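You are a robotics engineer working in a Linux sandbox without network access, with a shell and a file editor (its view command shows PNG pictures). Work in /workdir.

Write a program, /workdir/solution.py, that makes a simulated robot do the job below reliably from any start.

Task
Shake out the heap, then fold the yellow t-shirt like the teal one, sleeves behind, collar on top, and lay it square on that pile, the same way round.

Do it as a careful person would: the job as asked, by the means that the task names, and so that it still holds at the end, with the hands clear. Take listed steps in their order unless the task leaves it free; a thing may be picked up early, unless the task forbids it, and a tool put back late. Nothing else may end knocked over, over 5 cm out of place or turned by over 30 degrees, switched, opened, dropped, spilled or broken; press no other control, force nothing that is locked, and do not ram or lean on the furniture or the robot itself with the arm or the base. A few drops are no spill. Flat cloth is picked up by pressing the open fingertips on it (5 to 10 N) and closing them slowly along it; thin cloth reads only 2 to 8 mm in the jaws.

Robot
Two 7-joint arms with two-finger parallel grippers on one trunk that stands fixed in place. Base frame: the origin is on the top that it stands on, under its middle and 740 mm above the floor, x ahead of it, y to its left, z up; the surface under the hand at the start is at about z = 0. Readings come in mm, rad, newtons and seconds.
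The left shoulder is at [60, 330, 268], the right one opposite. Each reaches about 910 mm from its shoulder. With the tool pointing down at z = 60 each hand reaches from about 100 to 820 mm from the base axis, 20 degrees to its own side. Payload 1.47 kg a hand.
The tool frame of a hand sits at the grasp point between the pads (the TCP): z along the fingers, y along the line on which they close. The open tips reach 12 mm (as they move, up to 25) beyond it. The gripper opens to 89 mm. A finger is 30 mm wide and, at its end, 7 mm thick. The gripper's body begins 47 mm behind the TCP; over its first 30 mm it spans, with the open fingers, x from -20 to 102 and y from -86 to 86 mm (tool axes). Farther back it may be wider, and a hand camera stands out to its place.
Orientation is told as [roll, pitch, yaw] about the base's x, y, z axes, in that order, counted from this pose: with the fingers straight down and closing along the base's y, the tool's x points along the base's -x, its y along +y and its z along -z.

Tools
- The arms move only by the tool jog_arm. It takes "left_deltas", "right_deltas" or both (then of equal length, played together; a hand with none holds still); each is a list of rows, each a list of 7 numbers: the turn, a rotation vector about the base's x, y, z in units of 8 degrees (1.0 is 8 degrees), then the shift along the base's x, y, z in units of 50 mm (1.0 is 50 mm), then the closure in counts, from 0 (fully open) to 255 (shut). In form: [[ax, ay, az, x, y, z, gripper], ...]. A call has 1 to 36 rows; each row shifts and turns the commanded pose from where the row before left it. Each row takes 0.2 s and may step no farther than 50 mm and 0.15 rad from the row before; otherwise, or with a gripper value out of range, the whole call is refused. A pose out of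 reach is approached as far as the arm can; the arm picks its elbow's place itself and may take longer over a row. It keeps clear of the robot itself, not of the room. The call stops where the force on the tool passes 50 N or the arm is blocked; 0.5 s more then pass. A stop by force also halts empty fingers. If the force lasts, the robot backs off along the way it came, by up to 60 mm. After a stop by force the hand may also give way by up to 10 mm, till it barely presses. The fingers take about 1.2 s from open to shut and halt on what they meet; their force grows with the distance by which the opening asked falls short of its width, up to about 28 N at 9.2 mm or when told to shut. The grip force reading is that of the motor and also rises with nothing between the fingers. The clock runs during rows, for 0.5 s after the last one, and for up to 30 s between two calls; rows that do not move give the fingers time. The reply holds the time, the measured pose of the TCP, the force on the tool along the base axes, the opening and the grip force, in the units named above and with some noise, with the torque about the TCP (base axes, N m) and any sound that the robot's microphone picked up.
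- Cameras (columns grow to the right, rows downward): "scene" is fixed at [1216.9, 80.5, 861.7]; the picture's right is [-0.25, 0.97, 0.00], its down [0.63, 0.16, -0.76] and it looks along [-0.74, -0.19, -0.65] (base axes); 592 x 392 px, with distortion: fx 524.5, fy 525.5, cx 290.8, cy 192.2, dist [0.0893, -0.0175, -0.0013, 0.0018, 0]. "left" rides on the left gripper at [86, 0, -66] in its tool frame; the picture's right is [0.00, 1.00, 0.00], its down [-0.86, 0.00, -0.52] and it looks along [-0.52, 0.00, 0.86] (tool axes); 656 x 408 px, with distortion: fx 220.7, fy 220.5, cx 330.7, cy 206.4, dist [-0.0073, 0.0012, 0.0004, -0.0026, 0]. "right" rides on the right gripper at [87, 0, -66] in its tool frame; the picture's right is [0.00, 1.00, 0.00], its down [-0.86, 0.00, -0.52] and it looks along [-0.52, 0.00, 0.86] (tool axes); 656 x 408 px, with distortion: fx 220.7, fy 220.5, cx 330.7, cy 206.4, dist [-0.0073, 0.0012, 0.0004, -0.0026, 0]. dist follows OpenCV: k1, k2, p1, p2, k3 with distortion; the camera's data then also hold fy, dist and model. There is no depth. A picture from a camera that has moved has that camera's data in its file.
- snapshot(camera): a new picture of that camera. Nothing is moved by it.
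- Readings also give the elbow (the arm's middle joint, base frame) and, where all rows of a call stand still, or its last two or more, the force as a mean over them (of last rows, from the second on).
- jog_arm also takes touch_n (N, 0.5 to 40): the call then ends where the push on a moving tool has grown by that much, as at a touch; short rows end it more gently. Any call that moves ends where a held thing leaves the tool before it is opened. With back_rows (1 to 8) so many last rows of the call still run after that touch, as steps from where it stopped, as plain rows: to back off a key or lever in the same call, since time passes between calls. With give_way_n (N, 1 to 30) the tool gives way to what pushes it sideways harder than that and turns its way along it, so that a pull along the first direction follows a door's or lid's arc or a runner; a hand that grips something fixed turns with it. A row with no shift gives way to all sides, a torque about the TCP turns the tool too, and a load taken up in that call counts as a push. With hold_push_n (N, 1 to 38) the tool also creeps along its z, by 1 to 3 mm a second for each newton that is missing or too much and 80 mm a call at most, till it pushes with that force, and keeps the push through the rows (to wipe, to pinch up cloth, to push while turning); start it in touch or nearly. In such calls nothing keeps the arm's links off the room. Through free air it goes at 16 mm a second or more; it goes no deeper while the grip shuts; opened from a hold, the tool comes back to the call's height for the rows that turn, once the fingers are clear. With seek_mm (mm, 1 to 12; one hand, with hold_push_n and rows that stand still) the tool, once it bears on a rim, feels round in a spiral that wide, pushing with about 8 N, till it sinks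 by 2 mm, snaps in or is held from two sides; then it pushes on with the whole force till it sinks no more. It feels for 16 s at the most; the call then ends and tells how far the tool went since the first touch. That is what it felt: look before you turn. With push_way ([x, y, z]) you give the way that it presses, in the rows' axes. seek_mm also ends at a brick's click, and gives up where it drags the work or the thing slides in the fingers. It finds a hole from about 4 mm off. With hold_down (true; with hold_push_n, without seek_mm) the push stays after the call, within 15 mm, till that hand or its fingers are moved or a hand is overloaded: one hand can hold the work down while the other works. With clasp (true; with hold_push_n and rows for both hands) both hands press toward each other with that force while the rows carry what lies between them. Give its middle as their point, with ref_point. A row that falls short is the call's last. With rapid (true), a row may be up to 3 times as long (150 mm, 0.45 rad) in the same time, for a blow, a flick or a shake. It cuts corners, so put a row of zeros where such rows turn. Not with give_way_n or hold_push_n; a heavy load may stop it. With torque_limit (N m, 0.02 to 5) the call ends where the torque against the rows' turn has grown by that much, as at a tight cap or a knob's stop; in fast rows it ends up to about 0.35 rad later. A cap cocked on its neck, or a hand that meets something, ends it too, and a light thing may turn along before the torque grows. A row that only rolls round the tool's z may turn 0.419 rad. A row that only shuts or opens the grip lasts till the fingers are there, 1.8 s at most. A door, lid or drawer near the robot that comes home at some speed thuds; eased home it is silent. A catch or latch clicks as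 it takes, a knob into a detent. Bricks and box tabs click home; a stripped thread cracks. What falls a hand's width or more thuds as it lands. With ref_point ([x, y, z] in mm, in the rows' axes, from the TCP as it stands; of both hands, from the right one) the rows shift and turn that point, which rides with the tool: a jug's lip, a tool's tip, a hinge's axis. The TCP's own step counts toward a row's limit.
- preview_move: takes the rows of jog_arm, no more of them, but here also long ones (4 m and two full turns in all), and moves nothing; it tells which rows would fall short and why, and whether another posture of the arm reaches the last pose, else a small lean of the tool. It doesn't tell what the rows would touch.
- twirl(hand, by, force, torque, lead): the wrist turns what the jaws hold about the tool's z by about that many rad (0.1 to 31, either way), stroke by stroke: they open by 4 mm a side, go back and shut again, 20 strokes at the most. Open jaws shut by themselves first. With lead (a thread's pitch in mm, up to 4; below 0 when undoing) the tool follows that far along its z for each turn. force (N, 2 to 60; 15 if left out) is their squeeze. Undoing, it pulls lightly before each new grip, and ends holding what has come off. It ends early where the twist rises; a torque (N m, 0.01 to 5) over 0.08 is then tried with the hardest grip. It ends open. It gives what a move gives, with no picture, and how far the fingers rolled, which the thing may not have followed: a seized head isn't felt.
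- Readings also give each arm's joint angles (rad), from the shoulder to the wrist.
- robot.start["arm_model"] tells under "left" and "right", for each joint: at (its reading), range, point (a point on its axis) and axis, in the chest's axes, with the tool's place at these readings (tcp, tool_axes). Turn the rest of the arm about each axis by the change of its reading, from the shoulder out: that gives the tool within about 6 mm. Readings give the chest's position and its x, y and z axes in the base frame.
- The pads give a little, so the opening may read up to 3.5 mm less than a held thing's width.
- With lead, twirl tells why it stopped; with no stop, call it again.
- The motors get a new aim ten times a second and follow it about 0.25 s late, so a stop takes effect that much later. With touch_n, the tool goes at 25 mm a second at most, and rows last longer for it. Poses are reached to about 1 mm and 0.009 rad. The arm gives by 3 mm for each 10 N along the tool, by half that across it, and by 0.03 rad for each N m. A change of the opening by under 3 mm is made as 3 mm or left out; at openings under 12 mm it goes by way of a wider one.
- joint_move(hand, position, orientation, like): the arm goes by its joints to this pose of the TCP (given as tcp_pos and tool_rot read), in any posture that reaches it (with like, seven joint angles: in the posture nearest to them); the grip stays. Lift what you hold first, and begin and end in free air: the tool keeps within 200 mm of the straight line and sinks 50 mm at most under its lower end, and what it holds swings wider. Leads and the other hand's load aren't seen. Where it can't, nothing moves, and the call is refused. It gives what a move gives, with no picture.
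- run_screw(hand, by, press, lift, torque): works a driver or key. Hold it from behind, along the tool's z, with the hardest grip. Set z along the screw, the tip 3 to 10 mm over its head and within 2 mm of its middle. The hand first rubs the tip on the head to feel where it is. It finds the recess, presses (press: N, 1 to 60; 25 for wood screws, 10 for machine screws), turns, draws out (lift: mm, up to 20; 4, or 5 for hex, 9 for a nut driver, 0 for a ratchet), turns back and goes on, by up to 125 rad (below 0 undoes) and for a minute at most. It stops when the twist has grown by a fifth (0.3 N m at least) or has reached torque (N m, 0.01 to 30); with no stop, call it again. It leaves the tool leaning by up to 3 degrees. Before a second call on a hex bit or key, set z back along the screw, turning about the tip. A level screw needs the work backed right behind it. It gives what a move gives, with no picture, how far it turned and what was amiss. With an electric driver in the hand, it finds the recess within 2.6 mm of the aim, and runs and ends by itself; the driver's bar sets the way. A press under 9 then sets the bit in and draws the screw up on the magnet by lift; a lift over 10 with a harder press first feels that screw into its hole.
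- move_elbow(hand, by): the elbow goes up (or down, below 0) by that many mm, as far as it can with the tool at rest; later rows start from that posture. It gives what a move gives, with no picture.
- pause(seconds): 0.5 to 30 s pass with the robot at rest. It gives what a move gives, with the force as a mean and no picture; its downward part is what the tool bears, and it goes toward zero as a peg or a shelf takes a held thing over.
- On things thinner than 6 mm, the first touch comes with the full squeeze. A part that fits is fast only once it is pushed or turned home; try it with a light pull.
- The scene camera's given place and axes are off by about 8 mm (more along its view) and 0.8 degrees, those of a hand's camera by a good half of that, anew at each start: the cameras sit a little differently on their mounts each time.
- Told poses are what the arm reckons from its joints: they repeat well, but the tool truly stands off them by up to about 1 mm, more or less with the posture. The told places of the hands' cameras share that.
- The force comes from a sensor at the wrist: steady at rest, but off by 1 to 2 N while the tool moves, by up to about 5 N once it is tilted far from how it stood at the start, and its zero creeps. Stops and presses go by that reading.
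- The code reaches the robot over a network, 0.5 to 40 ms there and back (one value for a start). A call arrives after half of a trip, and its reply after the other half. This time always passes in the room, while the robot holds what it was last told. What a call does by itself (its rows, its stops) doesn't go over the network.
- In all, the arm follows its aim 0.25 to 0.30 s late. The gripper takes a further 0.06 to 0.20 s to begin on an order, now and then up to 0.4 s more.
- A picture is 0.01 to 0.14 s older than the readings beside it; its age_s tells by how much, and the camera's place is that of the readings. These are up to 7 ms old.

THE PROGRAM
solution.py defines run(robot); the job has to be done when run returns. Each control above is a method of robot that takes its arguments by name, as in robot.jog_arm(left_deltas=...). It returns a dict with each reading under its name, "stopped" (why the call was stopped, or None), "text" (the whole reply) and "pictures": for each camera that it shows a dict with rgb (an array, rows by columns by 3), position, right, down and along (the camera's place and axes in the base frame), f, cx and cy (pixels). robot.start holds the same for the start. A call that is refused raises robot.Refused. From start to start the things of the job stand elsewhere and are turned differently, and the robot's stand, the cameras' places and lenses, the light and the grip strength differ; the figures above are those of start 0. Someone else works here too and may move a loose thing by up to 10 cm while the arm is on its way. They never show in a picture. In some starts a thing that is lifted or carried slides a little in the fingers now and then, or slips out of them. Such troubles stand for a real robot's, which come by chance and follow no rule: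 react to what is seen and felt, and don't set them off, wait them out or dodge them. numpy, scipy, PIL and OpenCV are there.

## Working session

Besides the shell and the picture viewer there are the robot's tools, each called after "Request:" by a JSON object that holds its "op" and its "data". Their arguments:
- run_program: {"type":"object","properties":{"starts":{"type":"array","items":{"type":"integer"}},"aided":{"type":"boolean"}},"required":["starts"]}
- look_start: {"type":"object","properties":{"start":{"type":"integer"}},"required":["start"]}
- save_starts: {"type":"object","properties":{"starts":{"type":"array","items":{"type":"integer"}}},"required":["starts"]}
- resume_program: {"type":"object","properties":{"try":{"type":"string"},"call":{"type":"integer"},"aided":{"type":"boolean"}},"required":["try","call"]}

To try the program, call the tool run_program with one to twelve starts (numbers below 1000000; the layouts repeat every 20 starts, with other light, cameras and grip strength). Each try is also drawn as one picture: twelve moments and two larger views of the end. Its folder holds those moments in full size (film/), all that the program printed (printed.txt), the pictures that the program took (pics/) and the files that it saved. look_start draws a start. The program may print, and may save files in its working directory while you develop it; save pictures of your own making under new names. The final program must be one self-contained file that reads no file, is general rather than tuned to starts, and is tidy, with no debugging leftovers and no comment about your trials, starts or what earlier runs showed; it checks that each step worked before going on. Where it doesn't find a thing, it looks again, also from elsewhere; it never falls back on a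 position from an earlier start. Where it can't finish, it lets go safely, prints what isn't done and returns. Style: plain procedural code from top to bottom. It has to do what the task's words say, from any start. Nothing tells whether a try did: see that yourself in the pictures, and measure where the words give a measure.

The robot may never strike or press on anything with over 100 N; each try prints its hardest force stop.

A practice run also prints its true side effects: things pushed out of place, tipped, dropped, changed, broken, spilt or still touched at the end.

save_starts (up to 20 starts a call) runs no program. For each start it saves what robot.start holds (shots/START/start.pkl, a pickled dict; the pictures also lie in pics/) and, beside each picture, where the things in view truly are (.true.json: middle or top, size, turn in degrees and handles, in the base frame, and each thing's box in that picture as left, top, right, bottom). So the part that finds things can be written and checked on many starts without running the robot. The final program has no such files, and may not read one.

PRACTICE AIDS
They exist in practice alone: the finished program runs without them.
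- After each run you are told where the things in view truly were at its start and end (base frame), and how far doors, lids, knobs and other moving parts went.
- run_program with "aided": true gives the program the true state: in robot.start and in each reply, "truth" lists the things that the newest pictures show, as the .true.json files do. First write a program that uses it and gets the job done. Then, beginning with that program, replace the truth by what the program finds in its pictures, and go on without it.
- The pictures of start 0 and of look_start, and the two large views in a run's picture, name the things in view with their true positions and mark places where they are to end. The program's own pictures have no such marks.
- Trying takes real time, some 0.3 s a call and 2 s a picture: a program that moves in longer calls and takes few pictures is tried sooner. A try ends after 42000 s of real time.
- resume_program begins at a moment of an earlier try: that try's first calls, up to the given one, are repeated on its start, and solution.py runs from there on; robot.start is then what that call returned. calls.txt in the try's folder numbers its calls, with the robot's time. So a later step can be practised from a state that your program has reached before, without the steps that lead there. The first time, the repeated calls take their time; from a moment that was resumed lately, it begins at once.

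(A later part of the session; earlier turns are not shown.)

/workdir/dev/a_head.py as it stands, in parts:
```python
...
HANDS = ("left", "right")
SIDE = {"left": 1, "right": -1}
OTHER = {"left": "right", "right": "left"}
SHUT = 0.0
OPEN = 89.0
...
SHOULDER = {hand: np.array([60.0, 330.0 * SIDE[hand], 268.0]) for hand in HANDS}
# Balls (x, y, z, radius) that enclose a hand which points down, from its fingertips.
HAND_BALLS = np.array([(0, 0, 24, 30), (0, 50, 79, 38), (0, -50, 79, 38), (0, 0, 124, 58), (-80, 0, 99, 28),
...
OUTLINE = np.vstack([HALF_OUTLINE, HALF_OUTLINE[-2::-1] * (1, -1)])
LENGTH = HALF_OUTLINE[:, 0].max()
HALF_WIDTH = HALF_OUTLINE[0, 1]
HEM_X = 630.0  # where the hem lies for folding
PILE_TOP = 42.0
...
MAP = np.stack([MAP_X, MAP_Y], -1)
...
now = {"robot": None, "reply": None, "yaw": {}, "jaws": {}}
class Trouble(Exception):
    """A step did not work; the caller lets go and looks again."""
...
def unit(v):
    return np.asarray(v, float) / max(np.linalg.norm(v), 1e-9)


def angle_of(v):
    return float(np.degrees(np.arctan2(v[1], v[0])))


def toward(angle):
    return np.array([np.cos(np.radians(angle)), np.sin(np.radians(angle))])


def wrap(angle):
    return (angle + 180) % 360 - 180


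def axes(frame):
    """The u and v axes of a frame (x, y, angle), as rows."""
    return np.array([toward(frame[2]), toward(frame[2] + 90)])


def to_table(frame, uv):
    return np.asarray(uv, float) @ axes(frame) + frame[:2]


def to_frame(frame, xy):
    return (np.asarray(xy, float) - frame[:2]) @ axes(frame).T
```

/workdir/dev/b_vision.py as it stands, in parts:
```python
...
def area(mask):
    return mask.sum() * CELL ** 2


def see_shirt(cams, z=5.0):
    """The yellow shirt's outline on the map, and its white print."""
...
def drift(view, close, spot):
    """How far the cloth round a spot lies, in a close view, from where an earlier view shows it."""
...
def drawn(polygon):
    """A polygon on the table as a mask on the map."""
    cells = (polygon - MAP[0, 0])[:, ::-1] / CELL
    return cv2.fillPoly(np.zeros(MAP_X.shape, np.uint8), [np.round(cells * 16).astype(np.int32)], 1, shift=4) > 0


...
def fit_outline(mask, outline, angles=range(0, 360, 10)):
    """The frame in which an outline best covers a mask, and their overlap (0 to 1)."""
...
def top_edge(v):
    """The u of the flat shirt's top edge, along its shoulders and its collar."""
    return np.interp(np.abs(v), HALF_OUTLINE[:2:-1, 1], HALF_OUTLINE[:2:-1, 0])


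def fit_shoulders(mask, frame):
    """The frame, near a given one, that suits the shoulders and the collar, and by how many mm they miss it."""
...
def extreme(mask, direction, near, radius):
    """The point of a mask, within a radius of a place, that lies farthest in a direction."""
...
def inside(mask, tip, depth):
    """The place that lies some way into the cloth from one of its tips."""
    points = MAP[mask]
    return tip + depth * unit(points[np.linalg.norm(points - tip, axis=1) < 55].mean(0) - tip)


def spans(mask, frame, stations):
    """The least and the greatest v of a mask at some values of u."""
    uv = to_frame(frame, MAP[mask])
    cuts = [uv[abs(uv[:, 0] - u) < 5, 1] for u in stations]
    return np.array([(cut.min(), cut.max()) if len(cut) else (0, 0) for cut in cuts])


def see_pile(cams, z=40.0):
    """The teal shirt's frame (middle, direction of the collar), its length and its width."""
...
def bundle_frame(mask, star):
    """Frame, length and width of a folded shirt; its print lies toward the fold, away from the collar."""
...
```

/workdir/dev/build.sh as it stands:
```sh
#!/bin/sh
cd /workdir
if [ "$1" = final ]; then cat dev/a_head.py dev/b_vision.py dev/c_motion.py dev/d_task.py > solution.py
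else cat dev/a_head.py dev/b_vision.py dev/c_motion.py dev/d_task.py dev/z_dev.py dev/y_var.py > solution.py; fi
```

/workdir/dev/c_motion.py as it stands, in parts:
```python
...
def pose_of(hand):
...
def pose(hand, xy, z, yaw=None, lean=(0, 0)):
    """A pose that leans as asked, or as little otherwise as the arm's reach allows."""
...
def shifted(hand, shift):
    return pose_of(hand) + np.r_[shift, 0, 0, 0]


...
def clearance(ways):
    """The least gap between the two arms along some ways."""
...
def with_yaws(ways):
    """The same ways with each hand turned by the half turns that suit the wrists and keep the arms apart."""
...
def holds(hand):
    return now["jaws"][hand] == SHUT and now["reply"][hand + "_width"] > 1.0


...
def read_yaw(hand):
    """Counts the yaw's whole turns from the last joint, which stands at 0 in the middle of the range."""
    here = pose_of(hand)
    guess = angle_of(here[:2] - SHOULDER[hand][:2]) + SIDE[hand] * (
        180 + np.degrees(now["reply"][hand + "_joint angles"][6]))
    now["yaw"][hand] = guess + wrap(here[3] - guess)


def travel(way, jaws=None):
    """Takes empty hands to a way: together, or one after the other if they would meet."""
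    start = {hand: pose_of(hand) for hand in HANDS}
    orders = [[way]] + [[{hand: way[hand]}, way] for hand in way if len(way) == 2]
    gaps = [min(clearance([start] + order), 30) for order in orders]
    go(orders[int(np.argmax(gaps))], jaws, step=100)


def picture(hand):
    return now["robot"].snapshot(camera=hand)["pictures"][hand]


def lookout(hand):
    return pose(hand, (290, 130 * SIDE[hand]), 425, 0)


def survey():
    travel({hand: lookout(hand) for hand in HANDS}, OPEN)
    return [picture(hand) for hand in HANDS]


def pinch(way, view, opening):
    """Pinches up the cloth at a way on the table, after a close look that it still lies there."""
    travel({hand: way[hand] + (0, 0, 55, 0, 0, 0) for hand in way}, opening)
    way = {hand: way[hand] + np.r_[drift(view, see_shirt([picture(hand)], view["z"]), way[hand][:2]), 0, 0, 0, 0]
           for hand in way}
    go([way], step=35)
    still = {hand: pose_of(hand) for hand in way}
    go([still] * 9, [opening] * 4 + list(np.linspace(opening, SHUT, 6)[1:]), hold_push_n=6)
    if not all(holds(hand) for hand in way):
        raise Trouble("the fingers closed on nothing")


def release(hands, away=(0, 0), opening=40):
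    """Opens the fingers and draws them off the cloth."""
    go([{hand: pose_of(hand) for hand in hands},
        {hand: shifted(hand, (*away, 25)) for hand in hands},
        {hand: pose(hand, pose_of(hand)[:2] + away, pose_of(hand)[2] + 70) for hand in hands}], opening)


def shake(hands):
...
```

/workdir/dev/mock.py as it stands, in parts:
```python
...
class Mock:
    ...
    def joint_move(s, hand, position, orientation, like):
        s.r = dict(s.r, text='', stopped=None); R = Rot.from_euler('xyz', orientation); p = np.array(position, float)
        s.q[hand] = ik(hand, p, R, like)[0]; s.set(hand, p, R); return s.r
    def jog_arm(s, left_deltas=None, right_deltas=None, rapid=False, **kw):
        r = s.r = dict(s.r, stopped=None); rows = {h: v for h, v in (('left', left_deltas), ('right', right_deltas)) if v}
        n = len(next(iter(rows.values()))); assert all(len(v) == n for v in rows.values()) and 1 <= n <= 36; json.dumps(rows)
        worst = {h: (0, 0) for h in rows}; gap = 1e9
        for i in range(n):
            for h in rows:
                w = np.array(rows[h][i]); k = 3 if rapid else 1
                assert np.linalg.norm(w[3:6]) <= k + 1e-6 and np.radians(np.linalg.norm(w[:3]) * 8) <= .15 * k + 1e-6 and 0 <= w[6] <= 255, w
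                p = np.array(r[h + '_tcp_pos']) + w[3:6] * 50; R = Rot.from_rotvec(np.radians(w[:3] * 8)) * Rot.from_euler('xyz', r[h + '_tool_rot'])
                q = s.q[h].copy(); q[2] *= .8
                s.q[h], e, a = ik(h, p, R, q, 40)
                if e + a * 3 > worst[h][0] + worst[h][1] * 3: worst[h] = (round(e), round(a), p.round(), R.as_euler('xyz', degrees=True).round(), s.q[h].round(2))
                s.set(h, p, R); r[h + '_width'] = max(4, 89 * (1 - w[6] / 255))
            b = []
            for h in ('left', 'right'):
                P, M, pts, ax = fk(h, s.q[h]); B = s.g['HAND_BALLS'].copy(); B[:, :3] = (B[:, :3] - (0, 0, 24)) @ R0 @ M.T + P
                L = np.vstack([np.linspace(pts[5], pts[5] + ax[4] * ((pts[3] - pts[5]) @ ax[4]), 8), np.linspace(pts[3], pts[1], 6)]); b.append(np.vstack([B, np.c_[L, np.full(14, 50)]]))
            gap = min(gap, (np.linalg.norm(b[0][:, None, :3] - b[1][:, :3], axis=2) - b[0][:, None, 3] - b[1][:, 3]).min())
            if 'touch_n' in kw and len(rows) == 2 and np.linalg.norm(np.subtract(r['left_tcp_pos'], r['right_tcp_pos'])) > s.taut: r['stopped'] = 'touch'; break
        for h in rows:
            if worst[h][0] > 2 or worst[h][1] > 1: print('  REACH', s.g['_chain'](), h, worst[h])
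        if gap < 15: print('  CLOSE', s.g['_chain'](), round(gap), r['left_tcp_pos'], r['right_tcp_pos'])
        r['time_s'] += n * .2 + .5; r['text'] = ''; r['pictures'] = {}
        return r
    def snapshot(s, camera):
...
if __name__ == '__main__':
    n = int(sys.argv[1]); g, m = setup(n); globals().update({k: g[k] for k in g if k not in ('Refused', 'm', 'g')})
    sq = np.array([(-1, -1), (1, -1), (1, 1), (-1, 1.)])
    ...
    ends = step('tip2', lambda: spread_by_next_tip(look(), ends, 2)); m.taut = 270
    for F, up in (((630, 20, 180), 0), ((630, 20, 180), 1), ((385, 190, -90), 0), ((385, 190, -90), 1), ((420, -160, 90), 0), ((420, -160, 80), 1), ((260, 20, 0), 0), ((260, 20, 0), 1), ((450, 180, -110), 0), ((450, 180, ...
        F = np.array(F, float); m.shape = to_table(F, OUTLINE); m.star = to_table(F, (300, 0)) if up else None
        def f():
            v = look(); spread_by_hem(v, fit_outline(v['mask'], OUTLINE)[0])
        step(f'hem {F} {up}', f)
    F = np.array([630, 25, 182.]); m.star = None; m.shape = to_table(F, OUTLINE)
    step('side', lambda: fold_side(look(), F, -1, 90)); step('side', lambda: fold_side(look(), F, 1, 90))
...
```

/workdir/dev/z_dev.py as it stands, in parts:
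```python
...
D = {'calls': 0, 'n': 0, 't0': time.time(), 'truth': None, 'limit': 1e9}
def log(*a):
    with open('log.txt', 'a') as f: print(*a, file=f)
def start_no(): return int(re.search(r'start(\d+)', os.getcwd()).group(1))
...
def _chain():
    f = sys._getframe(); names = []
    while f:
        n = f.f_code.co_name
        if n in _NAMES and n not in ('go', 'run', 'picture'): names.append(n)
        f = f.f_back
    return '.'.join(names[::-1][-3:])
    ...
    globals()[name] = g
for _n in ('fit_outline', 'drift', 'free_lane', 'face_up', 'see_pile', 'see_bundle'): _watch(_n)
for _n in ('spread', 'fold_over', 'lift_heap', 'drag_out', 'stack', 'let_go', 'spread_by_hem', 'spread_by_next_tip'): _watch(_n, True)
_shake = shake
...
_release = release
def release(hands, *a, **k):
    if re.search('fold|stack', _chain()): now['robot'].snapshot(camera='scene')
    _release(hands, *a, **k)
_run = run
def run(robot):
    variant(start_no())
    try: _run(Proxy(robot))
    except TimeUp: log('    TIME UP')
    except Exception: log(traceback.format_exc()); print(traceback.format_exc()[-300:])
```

View /workdir/tmp/m0.png

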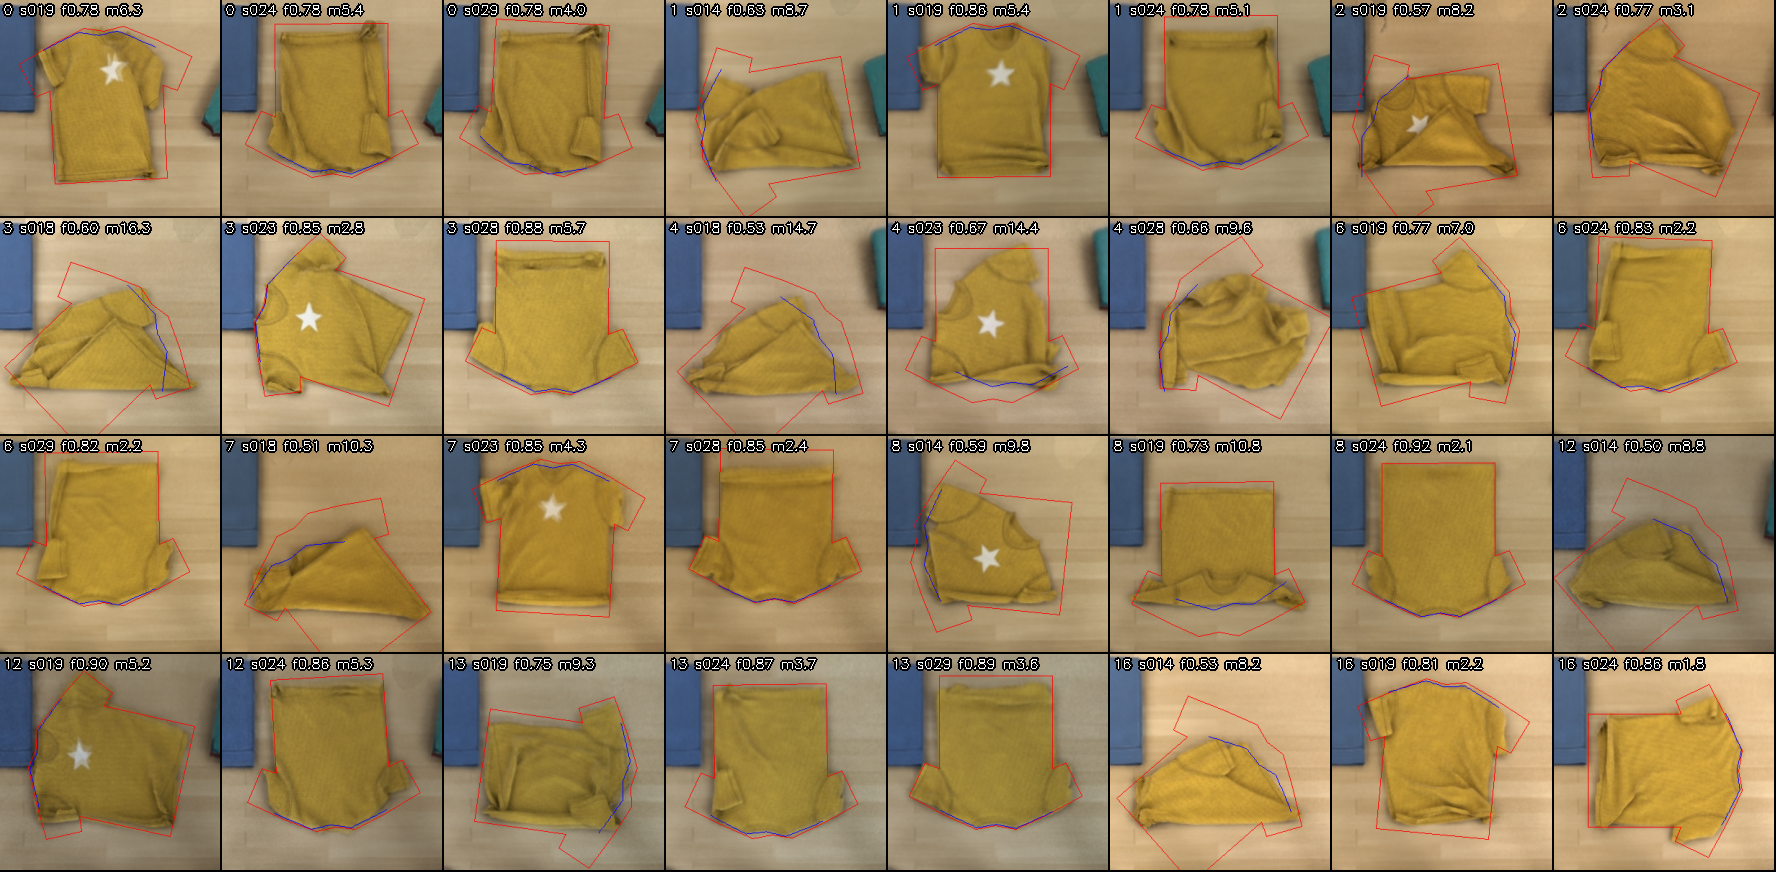

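```bash
cd /workdir; grep -m2 -A2 "survey.travel" runs/007_start0/log.txt | head -3 | cut -c1-200; python3 - <<'EOF'
s=open('dev/a_head.py').read()
s=s.replace("HEM_X = 630.0  # where the hem lies for folding","COLLAR_X = 225.0  # where the collar lies for folding")
s=s.replace("# Balls (x","LOOKOUT_JOINTS = [0.72, -0.45, 0.0, 1.85, 0.0, 1.75, -2.42]\n# Balls (x")
s=s.replace("now = {","VAR = {'shoulder': 135, 'press': True, 'opening': 32, 'end': -1, 'iron': 35}\nnow = {")
open('dev/a_head.py','w').write(s)

s=open('dev/c_motion.py').read()
s=s[:s.index('def travel(')]+'''def travel(way, jaws=None):
    """Takes empty hands to a way: together, or one after the other if they would come near."""
    start = {hand: pose_of(hand) for hand in HANDS}
    orders = [[way]] + [[{hand: way[hand]}, way] for hand in way if len(way) == 2]
    gaps = [min(clearance([start] + order), 60) - 8 * len(order) for order in orders]
    go(orders[int(np.argmax(gaps))], jaws, step=100)


def picture(hand):
    return now["robot"].snapshot(camera=hand)["pictures"][hand]


def lookout(hand):
    return pose(hand, (290, 130 * SIDE[hand]), 426, 0)


def parked(hand):
    return pose(hand, (290, 330 * SIDE[hand]), 330, 60 * SIDE[hand])


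def straighten_arms():
    """Puts each arm at its lookout with the elbow up, from where all of the table is in reach."""
    for hand in ("right", "left"):
        if np.abs(np.subtract(now["reply"][hand + "_joint angles"], LOOKOUT_JOINTS)).max() > 0.45:
            try:
                now["reply"] = now["robot"].joint_move(hand=hand, position=[290, 130 * SIDE[hand], 450],
                                                       orientation=[0, 0, 0], like=LOOKOUT_JOINTS)
            except now["robot"].Refused:
                continue
            read_yaw(hand)


def survey():
    try:
        travel({hand: lookout(hand) for hand in HANDS}, OPEN)
    except Trouble:
        pass
    straighten_arms()
    return [picture(hand) for hand in HANDS]


def pinch(way, view, opening, steady=None):
    """Pinches up the cloth at a way on the table, after a close look that it still lies there.

    steady gives for each hand the direction of the finger that stays put while the other sweeps up to it.
    """
    sweep = {hand: np.r_[steady[hand] if steady else (0, 0), 0, 0, 0, 0] / 2 for hand in way}
    way = {hand: way[hand] - opening * sweep[hand] for hand in way}
    travel({hand: way[hand] + (0, 0, 55, 0, 0, 0) for hand in way}, opening)
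    for hand in way:
        way[hand][:2] += drift(view, see_shirt([picture(hand)], view["z"]), way[hand][:2]) / 2
    go([way], step=35)
    widths = [opening] * 4 + list(np.arange(opening - 9, 9, -9)) + [5, 5, SHUT]
    go([{hand: pose_of(hand) + (opening - width) * sweep[hand] for hand in way} for width in widths], widths,
       hold_push_n=6)
    if not all(holds(hand) for hand in way):
        raise Trouble("the fingers closed on nothing")
    for hand in way:
        if now["reply"][hand + "_grip_force"] < 12:
            go([{hand: pose_of(hand)}] * 2, [now["reply"][hand + "_width"], SHUT])


def release(away, opening=36, stroke=0, press=False):
    """Opens the fingers so that only the one on the side away moves, strokes on that way and lifts the hands."""
    widths = list(np.linspace(0, opening, 4)[1:])
    go([{hand: shifted(hand, (*(away[hand] * width / 2), 0)) for hand in away} for width in widths], widths,
       **({"hold_push_n": 2} if press else {}))
    ends = {hand: shifted(hand, (*(away[hand] * stroke), 3)) for hand in away}
    go([ends, {hand: pose(hand, ends[hand][:2], ends[hand][2] + 70) for hand in away}])


def shake(hands):
    up, down = ({hand: shifted(hand, (0, 0, z)) for hand in hands} for z in (0, -90))
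    go([down, down, up, up] * 2, step=140)
'''
open('dev/c_motion.py','w').write(s)
EOF
cat > dev/d_task.py <<'EOF'


# ---------------------------------------------------------------- shaking out

def look(z=5.0):
    """A view of the whole shirt; if it isn't in sight, the hands look again from farther out."""
    cams = survey()
    view = see_shirt(cams, z)
    if area(view["mask"]) < 8000:
        travel({hand: pose(hand, (430, 300 * SIDE[hand]), 425, 30 * SIDE[hand]) for hand in HANDS})
        view = see_shirt(cams + [picture(hand) for hand in HANDS], z)
    if area(view["mask"]) < 8000:
        raise Trouble("the yellow shirt is not in sight")
    return view


def free_lane(view):
    """The y at which the spread shirt keeps clearest of the other things."""
    taken = ndimage.binary_dilation(view["others"], iterations=12)
    return min(range(-80, 121, 5),
               key=lambda y: area(taken & drawn(to_table((COLLAR_X + LENGTH, y, 180), OUTLINE))) + 10 * abs(y - 10))


def drag_out(hand):
    """Lifts the shirt in one hand, shakes it and lays it out lengthwise. Gives the end that was held."""
    side = SIDE[hand]
    end = np.array([280, 170 * side])
    travel({OTHER[hand]: parked(OTHER[hand])}, OPEN)
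    go([{hand: pose(hand, pose_of(hand)[:2], max(pose_of(hand)[2], 170))},
        {hand: pose(hand, (610, -130 * side), 470, 60 * side)}], step=70)
    shake([hand])
    go([{hand: pose(hand, end + (90, -80 * side), 90)}, {hand: pose(hand, end, 25)}])
    release({hand: np.zeros(2)})
    return end


def lift_heap():
    """Takes the top of the heap in the nearer hand and drags the shirt out."""
    view = look(40.0)
    for _ in range(3):
        spot = MAP[view["mask"]][np.argmax(ndimage.distance_transform_edt(view["mask"])[view["mask"]])]
        hand = "left" if spot[1] > -60 else "right"
        travel({hand: pose(hand, spot, 170, 20 * SIDE[hand]), OTHER[hand]: parked(OTHER[hand])}, 45)
        view = see_shirt([picture(hand)], 40.0)
        if view["mask"][np.linalg.norm(MAP - spot, axis=2) < 25].all():
            break
        if area(view["mask"]) < 8000:
            view = look(40.0)
    for z in (48, 22):
        go([{hand: pose(hand, spot, z)}], 45)
        go([{hand: pose_of(hand)}], SHUT)
        if holds(hand):
            return drag_out(hand)
    pinch({hand: pose(hand, spot, 8, 20 * SIDE[hand])}, look(), 50)
    return drag_out(hand)


def pair(middle, z, across, gap):
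    """Both hands on a line and closing along it. across points from the right hand to the left."""
    return {hand: pose(hand, middle + SIDE[hand] * gap / 2 * toward(across), z, across - 90) for hand in HANDS}


def plan_spread(spots, start, end):
    """The ways from two spots (left hand first) up to the start of a lay and down to its end, or None."""
    start, end = np.array(start, float), np.array(end, float)
    across, gap = 90 + wrap(angle_of(spots[0] - spots[1]) - 90), np.linalg.norm(spots[0] - spots[1])
    middle, goal = (spots[0] + spots[1]) / 2, wrap(angle_of(end - start) - 90)
    if abs(across - 90) > 112 or gap < 200:
        return None
    held_gap = min(gap - 10, 420)
    lift = [pair(middle + part * (start - middle), 110 + np.sqrt(part) * (start_height(start, end) - 110),
                 across + part * (goal - across), gap + min(4 * part + 0.2, 1) * (held_gap - gap))
            for part in np.linspace(0, 1, 5)]
    try:
        return with_yaws([pair(middle, 8, across, gap)] + lift + [pair(end, 10, goal, held_gap)])
    except Trouble:
        return None


def start_height(start, end):
    return 425


def spread(view, ways, flat):
    """Takes the shirt up along a plan, stretches and shakes it and lays it down. Gives where the hands let go.

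    flat says that the cloth between the hands lies taut, so that the inner fingers must not move on it.
    """
    inward = {hand: unit(ways[0][OTHER[hand]][:2] - ways[0][hand][:2]) for hand in HANDS}
    pinch(ways[0], view, 34 if flat else 45, inward if flat else None)
    go(ways[1:-1])
    top, end = ways[-2], ways[-1]
    outward = {hand: unit(top[hand][:2] - top[OTHER[hand]][:2]) for hand in HANDS}
    go([{hand: pose(hand, top[hand][:2] + (35 if flat else 150) * outward[hand], top[hand][2]) for hand in HANDS}],
       step=5, touch_n=2.2)
    wider = {hand: ((pose_of(hand) - top[hand])[:2] @ outward[hand] - 5) * outward[hand] for hand in HANDS}
    go([{hand: pose(hand, top[hand][:2] + wider[hand], top[hand][2]) for hand in HANDS}])
    shake(HANDS)
    way_out = unit(end["left"][:2] - top["left"][:2])
    go([{hand: pose(hand, end[hand][:2] + wider[hand] - back * way_out, z) for hand in HANDS}
        for back, z in ((110, 85), (20, 25), (0, 10))], step=40)
    release(outward, 36, 0, flat and VAR["press"])
    return [end[hand][:2] + wider[hand] for hand in HANDS]


def spread_by_next_tip(view, ends, proven):
    """Spreads the shirt from the tip that sticks out farthest and one of the ends last held.

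    Gives the ends now held, the new tip first. Only the first proven ends are known to be corners.
    """
    mask, lane = view["mask"], free_lane(view)
    points = MAP[mask]
    line, length = unit(ends[-1] - ends[0]), np.linalg.norm(ends[-1] - ends[0])
    along = np.clip((points - ends[0]) @ line, 0, length)
    score = np.linalg.norm(points - ends[0] - along[:, None] * line, axis=1) + 0.2 * abs(along - length / 2)
    tip = inside(mask, points[score > score.max() - 3].mean(0), 24)
    kept = []
    for end in ends:
        nearest = points[np.argmin(np.linalg.norm(points - end, axis=1))]
        kept.append(inside(mask, extreme(mask, end - points.mean(0), nearest, 70), 24))
    for other in sorted(kept[:proven], key=lambda spot: np.linalg.norm(spot - tip)) + kept[proven:]:
        for order in ((1, -1) if tip[1] > other[1] else (-1, 1)):
            ways = plan_spread([tip, other][::order], (690, lane), (280, lane))
            if ways:
                return spread(view, ways, False)[::order]
    hand = "left" if tip[1] > 0 else "right"
    travel({OTHER[hand]: parked(OTHER[hand])})
    pinch(with_yaws([{hand: pose(hand, tip, 8, angle_of(tip - points.mean(0)) + 90)}])[0], view, 45)
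    return [drag_out(hand)]


def spread_by_hem(view, frame):
    """Spreads the shirt from its hem, which brings out its shoulders; face up, if the hands can take it so."""
    mask, lane = view["mask"], free_lane(view)
    corners = [extreme(mask, (-1, side) @ axes(frame), to_table(frame, (0, side * HALF_WIDTH)), 150)
               for side in ((1, -1) if face_up(view) else (-1, 1))]
    inward = unit(corners[1] - corners[0])
    spots = [inside(mask, corners[0], 32) + 18 * inward, inside(mask, corners[1], 32) - 18 * inward]
    for order in (1, -1):
        ways = plan_spread(spots[::order], (690, lane), (250, lane))
        if ways:
            return spread(view, ways, True)
    raise Trouble("the hands have no room at the hem")


def spread_by_shoulders(view, frame):
    """Spreads the shirt from its shoulders, face down with the collar to the robot.

    If the hands would have to cross for that, it is laid sideways, from where they can change places.
    """
    lane, v = free_lane(view), VAR["shoulder"]
    u = top_edge(v + 17) - 19
    spots = [to_table(frame, (u, side * v)) for side in ((1, -1) if face_up(view) else (-1, 1))]
    ways = (plan_spread(spots, (700, lane), (COLLAR_X + LENGTH - u, lane))
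            or plan_spread(spots[::-1], (395, -290), (395, 90)))
    if not ways:
        raise Trouble("the hands have no room at the shoulders")
    spread(view, ways, True)


def face_up(view):
    return area(view["print"]) > 300


def shake_out():
    """Gets the shirt to lie open and face down, with its collar to the robot. Gives that view and its frame."""
    ends, proven, near_misses, failed = [], 0, 0, False
    for _ in range(16):
        view = look()
        frame, fit = fit_outline(view["mask"], OUTLINE)
        by_shoulders, miss = fit_shoulders(view["mask"], frame)
        placed = not face_up(view) and abs(wrap(frame[2] - 180)) < 12 and abs(frame[0] - LENGTH - COLLAR_X) < 40
        if placed and miss < 6.5 and fit > 0.89 - 0.03 * near_misses:
            return view, frame
        try:
            if fit > 0.7 and not failed:
                if miss < 6.5:
                    spread_by_shoulders(view, by_shoulders)
                else:
                    spread_by_hem(view, frame)
                ends, near_misses = [], near_misses + placed
            elif ends:
                ends = spread_by_next_tip(view, ends, max(proven, 1))
                proven = min(proven + 1, len(ends))
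            else:
                ends, proven = [lift_heap()], 0
            failed = False
        except Trouble as trouble:
            print("Trying again:", trouble)
            ends, proven, failed = let_go(), 0, "no room" in str(trouble)
    raise Trouble("the shirt does not lie open")


# ---------------------------------------------------------------- folding

def fold_over(view, spots, line_point, inward, opening, end_lean):
    """Pinches the cloth at a spot for each hand and folds it over a line, in the direction inward."""
    ways = []
    for turn in np.radians([0, 25, 55, 90, 125, 155, 180]):
        way = {}
        for hand, spot in spots.items():
            radius = (line_point - spot) @ inward
            way[hand] = pose(hand, spot + (radius - 2) * (1 - np.cos(turn)) * inward,
                             8 + 10 * turn / np.pi + (0.65 * radius + 8) * np.sin(turn), angle_of(inward) + 90,
                             -end_lean * min(1.3 * turn, 1) * inward)
        ways.append(way)
    ways = with_yaws(ways)
    pinch(ways[0], view, opening, {hand: inward for hand in spots})
    go(ways[1:], step=30)
    release({hand: inward for hand in spots}, 30, VAR["iron"])


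def fold_side(view, frame, side, line):
    """Folds a side of the shirt, with its sleeve, onto the back along v = side * line."""
    mask, opening = view["mask"], VAR["opening"]
    sleeve = extreme(mask, (0.3, side) @ axes(frame), to_table(frame, (310, side * 220)), 120)
    corner = extreme(mask, (-1, side) @ axes(frame), to_table(frame, (0, side * HALF_WIDTH)), 80)
    inward = -side * axes(frame)[1]
    far_hand = "left" if inward[1] < 0 else "right"
    spots = {far_hand: corner + 22 * axes(frame)[0] + (opening + 5) * inward,
             OTHER[far_hand]: inside(mask, sleeve, 22) + (opening - 8) * inward}
    fold_over(view, spots, to_table(frame, (0, side * line)), inward, opening, 25)


def fold_hem(view, frame, length):
    """Folds the hem up to the collar, so that the folded shirt has the given length."""
    uv = to_frame(frame, MAP[view["mask"]])
    top = np.percentile(uv[:, 0], 99.8)
    low, high = np.median(spans(view["mask"], frame, np.arange(20, 61, 10)), axis=0)
    half_gap = max((high - low) / 2 - 22, 68)
    spots = {}
    for hand in HANDS:
        v = (low + high) / 2 - SIDE[hand] * half_gap
        spots[hand] = to_table(frame, (uv[abs(uv[:, 1] - v) < 15, 0].min() + 36, v))
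    fold_over(view, spots, to_table(frame, (top - length + 4, 0)), axes(frame)[0], 36, 10)


def fold(view, frame, pile):
    """Folds both sides in and the hem up, to the size of the pile's shirts."""
    width, length = pile["width"] + 10, pile["length"] + 14
    fold_side(view, frame, -1, width / 2)
    view = look()
    fold_side(view, frame, 1, width / 2)
    view = look(10.0)
    fold_hem(view, frame, length)


# ---------------------------------------------------------------- stacking

def find_pile():
    """The teal shirt, from a look straight at it; it is sought from the lookouts first."""
    pile = see_pile(survey())
    if pile is None:
        raise Trouble("the teal shirt is not in sight")
    spot = pile["frame"][:2] - (40, 0)
    travel({"right": pose("right", spot, 300, -30)})
    return see_pile([picture("right")]) or pile


def see_bundle(view, heading):
    """The folded shirt, with its frame turned to the collar, whose rough direction is known."""
    bundle = bundle_frame(view["mask"], view["print"] & False)
    frame = bundle["frame"]
    frame[2] += 180 * (abs(wrap(frame[2] - heading)) > 90)
    return bundle


def stack(heading):
    """Takes the folded shirt by its fold, turns it face up and lays it on the pile."""
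    pile = find_pile()
    view = look(15.0)
    bundle = see_bundle(view, heading)
    frame, goal, end = bundle["frame"], pile["frame"], VAR["end"]
    bite = 32 if end < 0 else 42
    hang, held = bundle["length"] - bite, end * (bundle["length"] / 2 - bite)
    spot, inward = to_table(frame, (held, 0)), -end * toward(frame[2])
    yaw = frame[2] + 90
    turned = yaw + wrap(goal[2] - frame[2]) - 180

    def over_pile(behind, z):
        return {"right": pose("right", to_table(goal, (held - end * behind, 0)), PILE_TOP + z, turned)}

    travel({"left": parked("left")})
    ways = with_yaws([{"right": pose("right", spot, 14, yaw)},
                      {"right": pose("right", spot + 40 * inward, 130, yaw)},
                      {"right": pose("right", spot + 110 * inward, hang + 90, yaw)},
                      over_pile(hang + 50, hang + 60), over_pile(hang + 50, hang - 15),
                      over_pile(hang - 10, hang - 35), over_pile(45, 50), over_pile(0, 16)])
    pinch(ways[0], view, 50, {"right": inward})
    go(ways[1:4])
    go(ways[4:], step=30)
    release({"right": end * toward(goal[2])}, 45, 10)
    find_pile_done(pile)


def find_pile_done(pile):
    travel({"right": pose("right", pile["frame"][:2] - (40, 0), 300, -30)}, OPEN)
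    see_shirt([picture("right")], 60.0)


def let_go():
    """Lays out on the table whatever is still held and opens both hands. Gives the end that was held, if any."""
    holding = [hand for hand in HANDS if holds(hand)]
    for keeper in holding[:1] + [None]:
        try:
            release({hand: np.zeros(2) for hand in HANDS if hand != keeper})
            return [drag_out(keeper)] if keeper else []
        except Trouble:
            continue
    return []


def run(robot):
    now.update(robot=robot, reply=robot.start, yaw={hand: 0.0 for hand in HANDS}, jaws={hand: OPEN for hand in HANDS})
    straighten_arms()
    for _ in range(3):
        try:
            pile = see_pile(survey())
            view, frame = shake_out()
            fold(view, frame, pile)
            stack(frame[2])
            survey()
            return
        except Trouble as trouble:
            print("Starting over:", trouble)
            let_go()
    print("Not done: the yellow shirt does not lie folded on the pile.")
EOF
python3 - <<'EOF'
s=open('/workdir/dev/z_dev.py').read()
s=s.replace("('fit_outline',","('fit_outline', 'fit_shoulders',").replace("('spread', 'fold_over',","('spread_by_shoulders', 'fold_over',")
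s=s.replace("""def release(hands, *a, **k):
    if re.search('fold|stack', _chain()): now['robot'].snapshot(camera='scene')
    _release(hands, *a, **k)""","""def release(hands, *a, **k):
    if re.search('fold|stack|shoulders', _chain()):
        for h in hands: now['robot'].snapshot(camera=h)
    if re.search('stack', _chain()): now['robot'].snapshot(camera='scene')
    _release(hands, *a, **k)
_go = go
def go(ways, jaws=None, step=45, **k):
    _go(ways, jaws, step, **k)
    if _chain() == 'stack' and step == 45:
        for c in ('scene', 'left', 'right'): now['robot'].snapshot(camera=c)""")
s=s.replace("""    variant(start_no())
""","""    variant(start_no()); log('VAR', VAR)
""")
s=s.replace("_run = run\n","_run = run\ndef print(*a): log('    PRINT', *a)\n").replace("log(traceback.format_exc()); print(traceback.format_exc()[-300:])","log(traceback.format_exc()); sys.stdout.write(traceback.format_exc()[-300:])").replace("print(*a, file=f)","f.write(' '.join(map(str, a)) + '\\n')")
open('/workdir/dev/z_dev.py','w').write(s)
s=open('/workdir/dev/mock.py').read()
s=s.replace("if k not in ('Refused', 'm', 'g')","if k not in ('Refused', 'm', 'g', 'print')")
s=s.replace("""            v = look(); spread_by_hem(v, fit_outline(v['mask'], OUTLINE)[0])
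        step(f'hem {F} {up}', f)""","""            v = look(); fn(v, fit_outline(v['mask'], OUTLINE)[0])
        for fn in (spread_by_hem, spread_by_shoulders):
            step(f'{"hem" if fn is spread_by_hem else "shoulders"} {F} {up}', f); print('    ends', pose_of('left')[:4].round(), pose_of('right')[:4].round())""")
s=s.replace("((385, 190, -90), 0), ((385, 190, -90), 1), ((420, -160, 90), 0), ((420, -160, 80), 1), ","((395, -275, 90), 0), ((395, -275, 90), 1), ((420, -160, 90), 0), ((420, -160, 80), 1), ").replace("F = np.array([630, 25, 182.])","F = np.array([655, 15, 182.])")
s=s.replace("r[h + '_width'] = max(4","r[h + '_grip_force'] = 25; r[h + '_width'] = max(4")
open('/workdir/dev/mock.py','w').write(s)
EOF
cat > dev/y_var.py <<'EOF'
def variant(n):
    D['limit'] = 290
    k = [0, 1, 2, 3, 4, 6, 7, 8, 12, 13, 14, 16].index(n)
    VAR.update(shoulder=(135, 115)[k % 2], press=(True, False)[k // 2 % 2], opening=(32, 23)[k // 4 % 2 if k < 8 else (k + k // 2) % 2], end=(-1, 1)[k % 3 == 2], iron=(35, 5)[(k + k // 2 + k // 4) % 2])
EOF
dev/build.sh; time python3 dev/mock.py 0
```

```text
#3 [survey.travel] t=3.7 real=9 stop=None
    l [290.9, 130.2, 448.8] [-0.  0. -0.] F[0.3, 0.2, 0.3] w=88.9 g=0.0 q=[0.859, -0.489, -0.096, 1.855, -0.04, 1.777, -2.377]
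    r [290.3, -130.6, 449.1] [0. 0. 0.] F[0.1, -0.1, 0.0] w=88.9 g=0.0 q=[0.86, -0.492, -0.094, 1.857, -0.045, 1.775, -2.374]
heap 14.4 s
tip1 25.9 s
tip2 27.9 s
hem [630.  20. 180.] 0 21.1 s
    ends [250. 157.  83.  -0.] [ 250. -138.   83.   -0.]
shoulders [630.  20. 180.] 0 20.5 s
    ends [289. 158.  83.   0.] [ 289. -137.   83.    0.]
hem [630.  20. 180.] 1 19.9 s
    ends [250. 157.  83.  -0.] [ 250. -138.   83.    0.]
shoulders [630.  20. 180.] 1 22.1 s
    ends [551.  90.  83.  90.] [239.  90.  83. -90.]
hem [ 395. -275.   90.] 0 23.9 s
    ends [250. 159.  83. 180.] [ 250. -139.   83.   -0.]
shoulders [ 395. -275.   90.] 0 23.7 s
    ends [289. 157.  83. 180.] [ 289. -138.   83.    0.]
hem [ 395. -275.   90.] 1 23.9 s
    ends [250. 159.  83. 180.] [ 250. -139.   83.    0.]
shoulders [ 395. -275.   90.] 1 23.7 s
    ends [289. 157.  83.  -0.] [ 289. -138.   83. -180.]
hem [ 420. -160.   90.] 0 23.7 s
    ends [250. 158.  83. 180.] [ 250. -138.   83.    0.]
shoulders [ 420. -160.   90.] 0 23.7 s
    ends [289. 157.  83. 180.] [ 289. -137.   83.   -0.]
hem [ 420. -160.   80.] 1 23.1 s
    ends [250. 159.  83.  -0.] [ 250. -138.   83. -180.]
shoulders [ 420. -160.   80.] 1 23.1 s
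    ends [289. 157.  83.  -0.] [ 289. -138.   83. -180.]
hem [260.  20.   0.] 0 21.5 s
    ends [250. 157.  83.   0.] [ 250. -138.   83.    0.]
shoulders [260.  20.   0.] 0 21.9 s
    ends [551.  90.  83.  90.] [239.  90.  83. -90.]
hem [260.  20.   0.] 1 21.7 s
    ends [250. 157.  83.  -0.] [ 250. -137.   83.   -0.]
shoulders [260.  20.   0.] 1 19.9 s
    ends [289. 157.  83.  -0.] [ 289. -138.   83.    0.]
hem [ 450.  180. -110.] 0 21.7 s
    ends [250. 158.  83.   0.] [ 250. -139.   83. -180.]
shoulders [ 450.  180. -110.] 0 23.3 s
    ends [289. 158.  83.   0.] [ 289. -138.   83. -180.]
hem [ 450.  180. -110.] 1 22.7 s
    ends [250. 158.  83.  -0.] [ 250. -138.   83. -180.]
shoulders [ 450.  180. -110.] 1 23.9 s
    ends [289. 157.  83. 180.] [ 289. -138.   83.    0.]
  CLOSE fold_over.pinch.travel 12 [625.0, 146.0, 87.0] [319.0, 211.4, 87.0]
side 12.7 s
  CLOSE fold_over.pinch.travel 3 [334.7, -205.2, 86.9] [633.0, -120.0, 87.0]
  REACH fold_side.fold_over left (5, 1, array([327.,  -3.,  84.]), array([-25.,   0.,   2.]), array([ 1.47, -0.02, -0.58,  2.6 ,  0.85,  0.32, -3.  ]))
side 11.7 s
hem 17.1 s
stack 31.0 s
real	0m37.758s
user	0m35.614s
sys	0m2.531s
```

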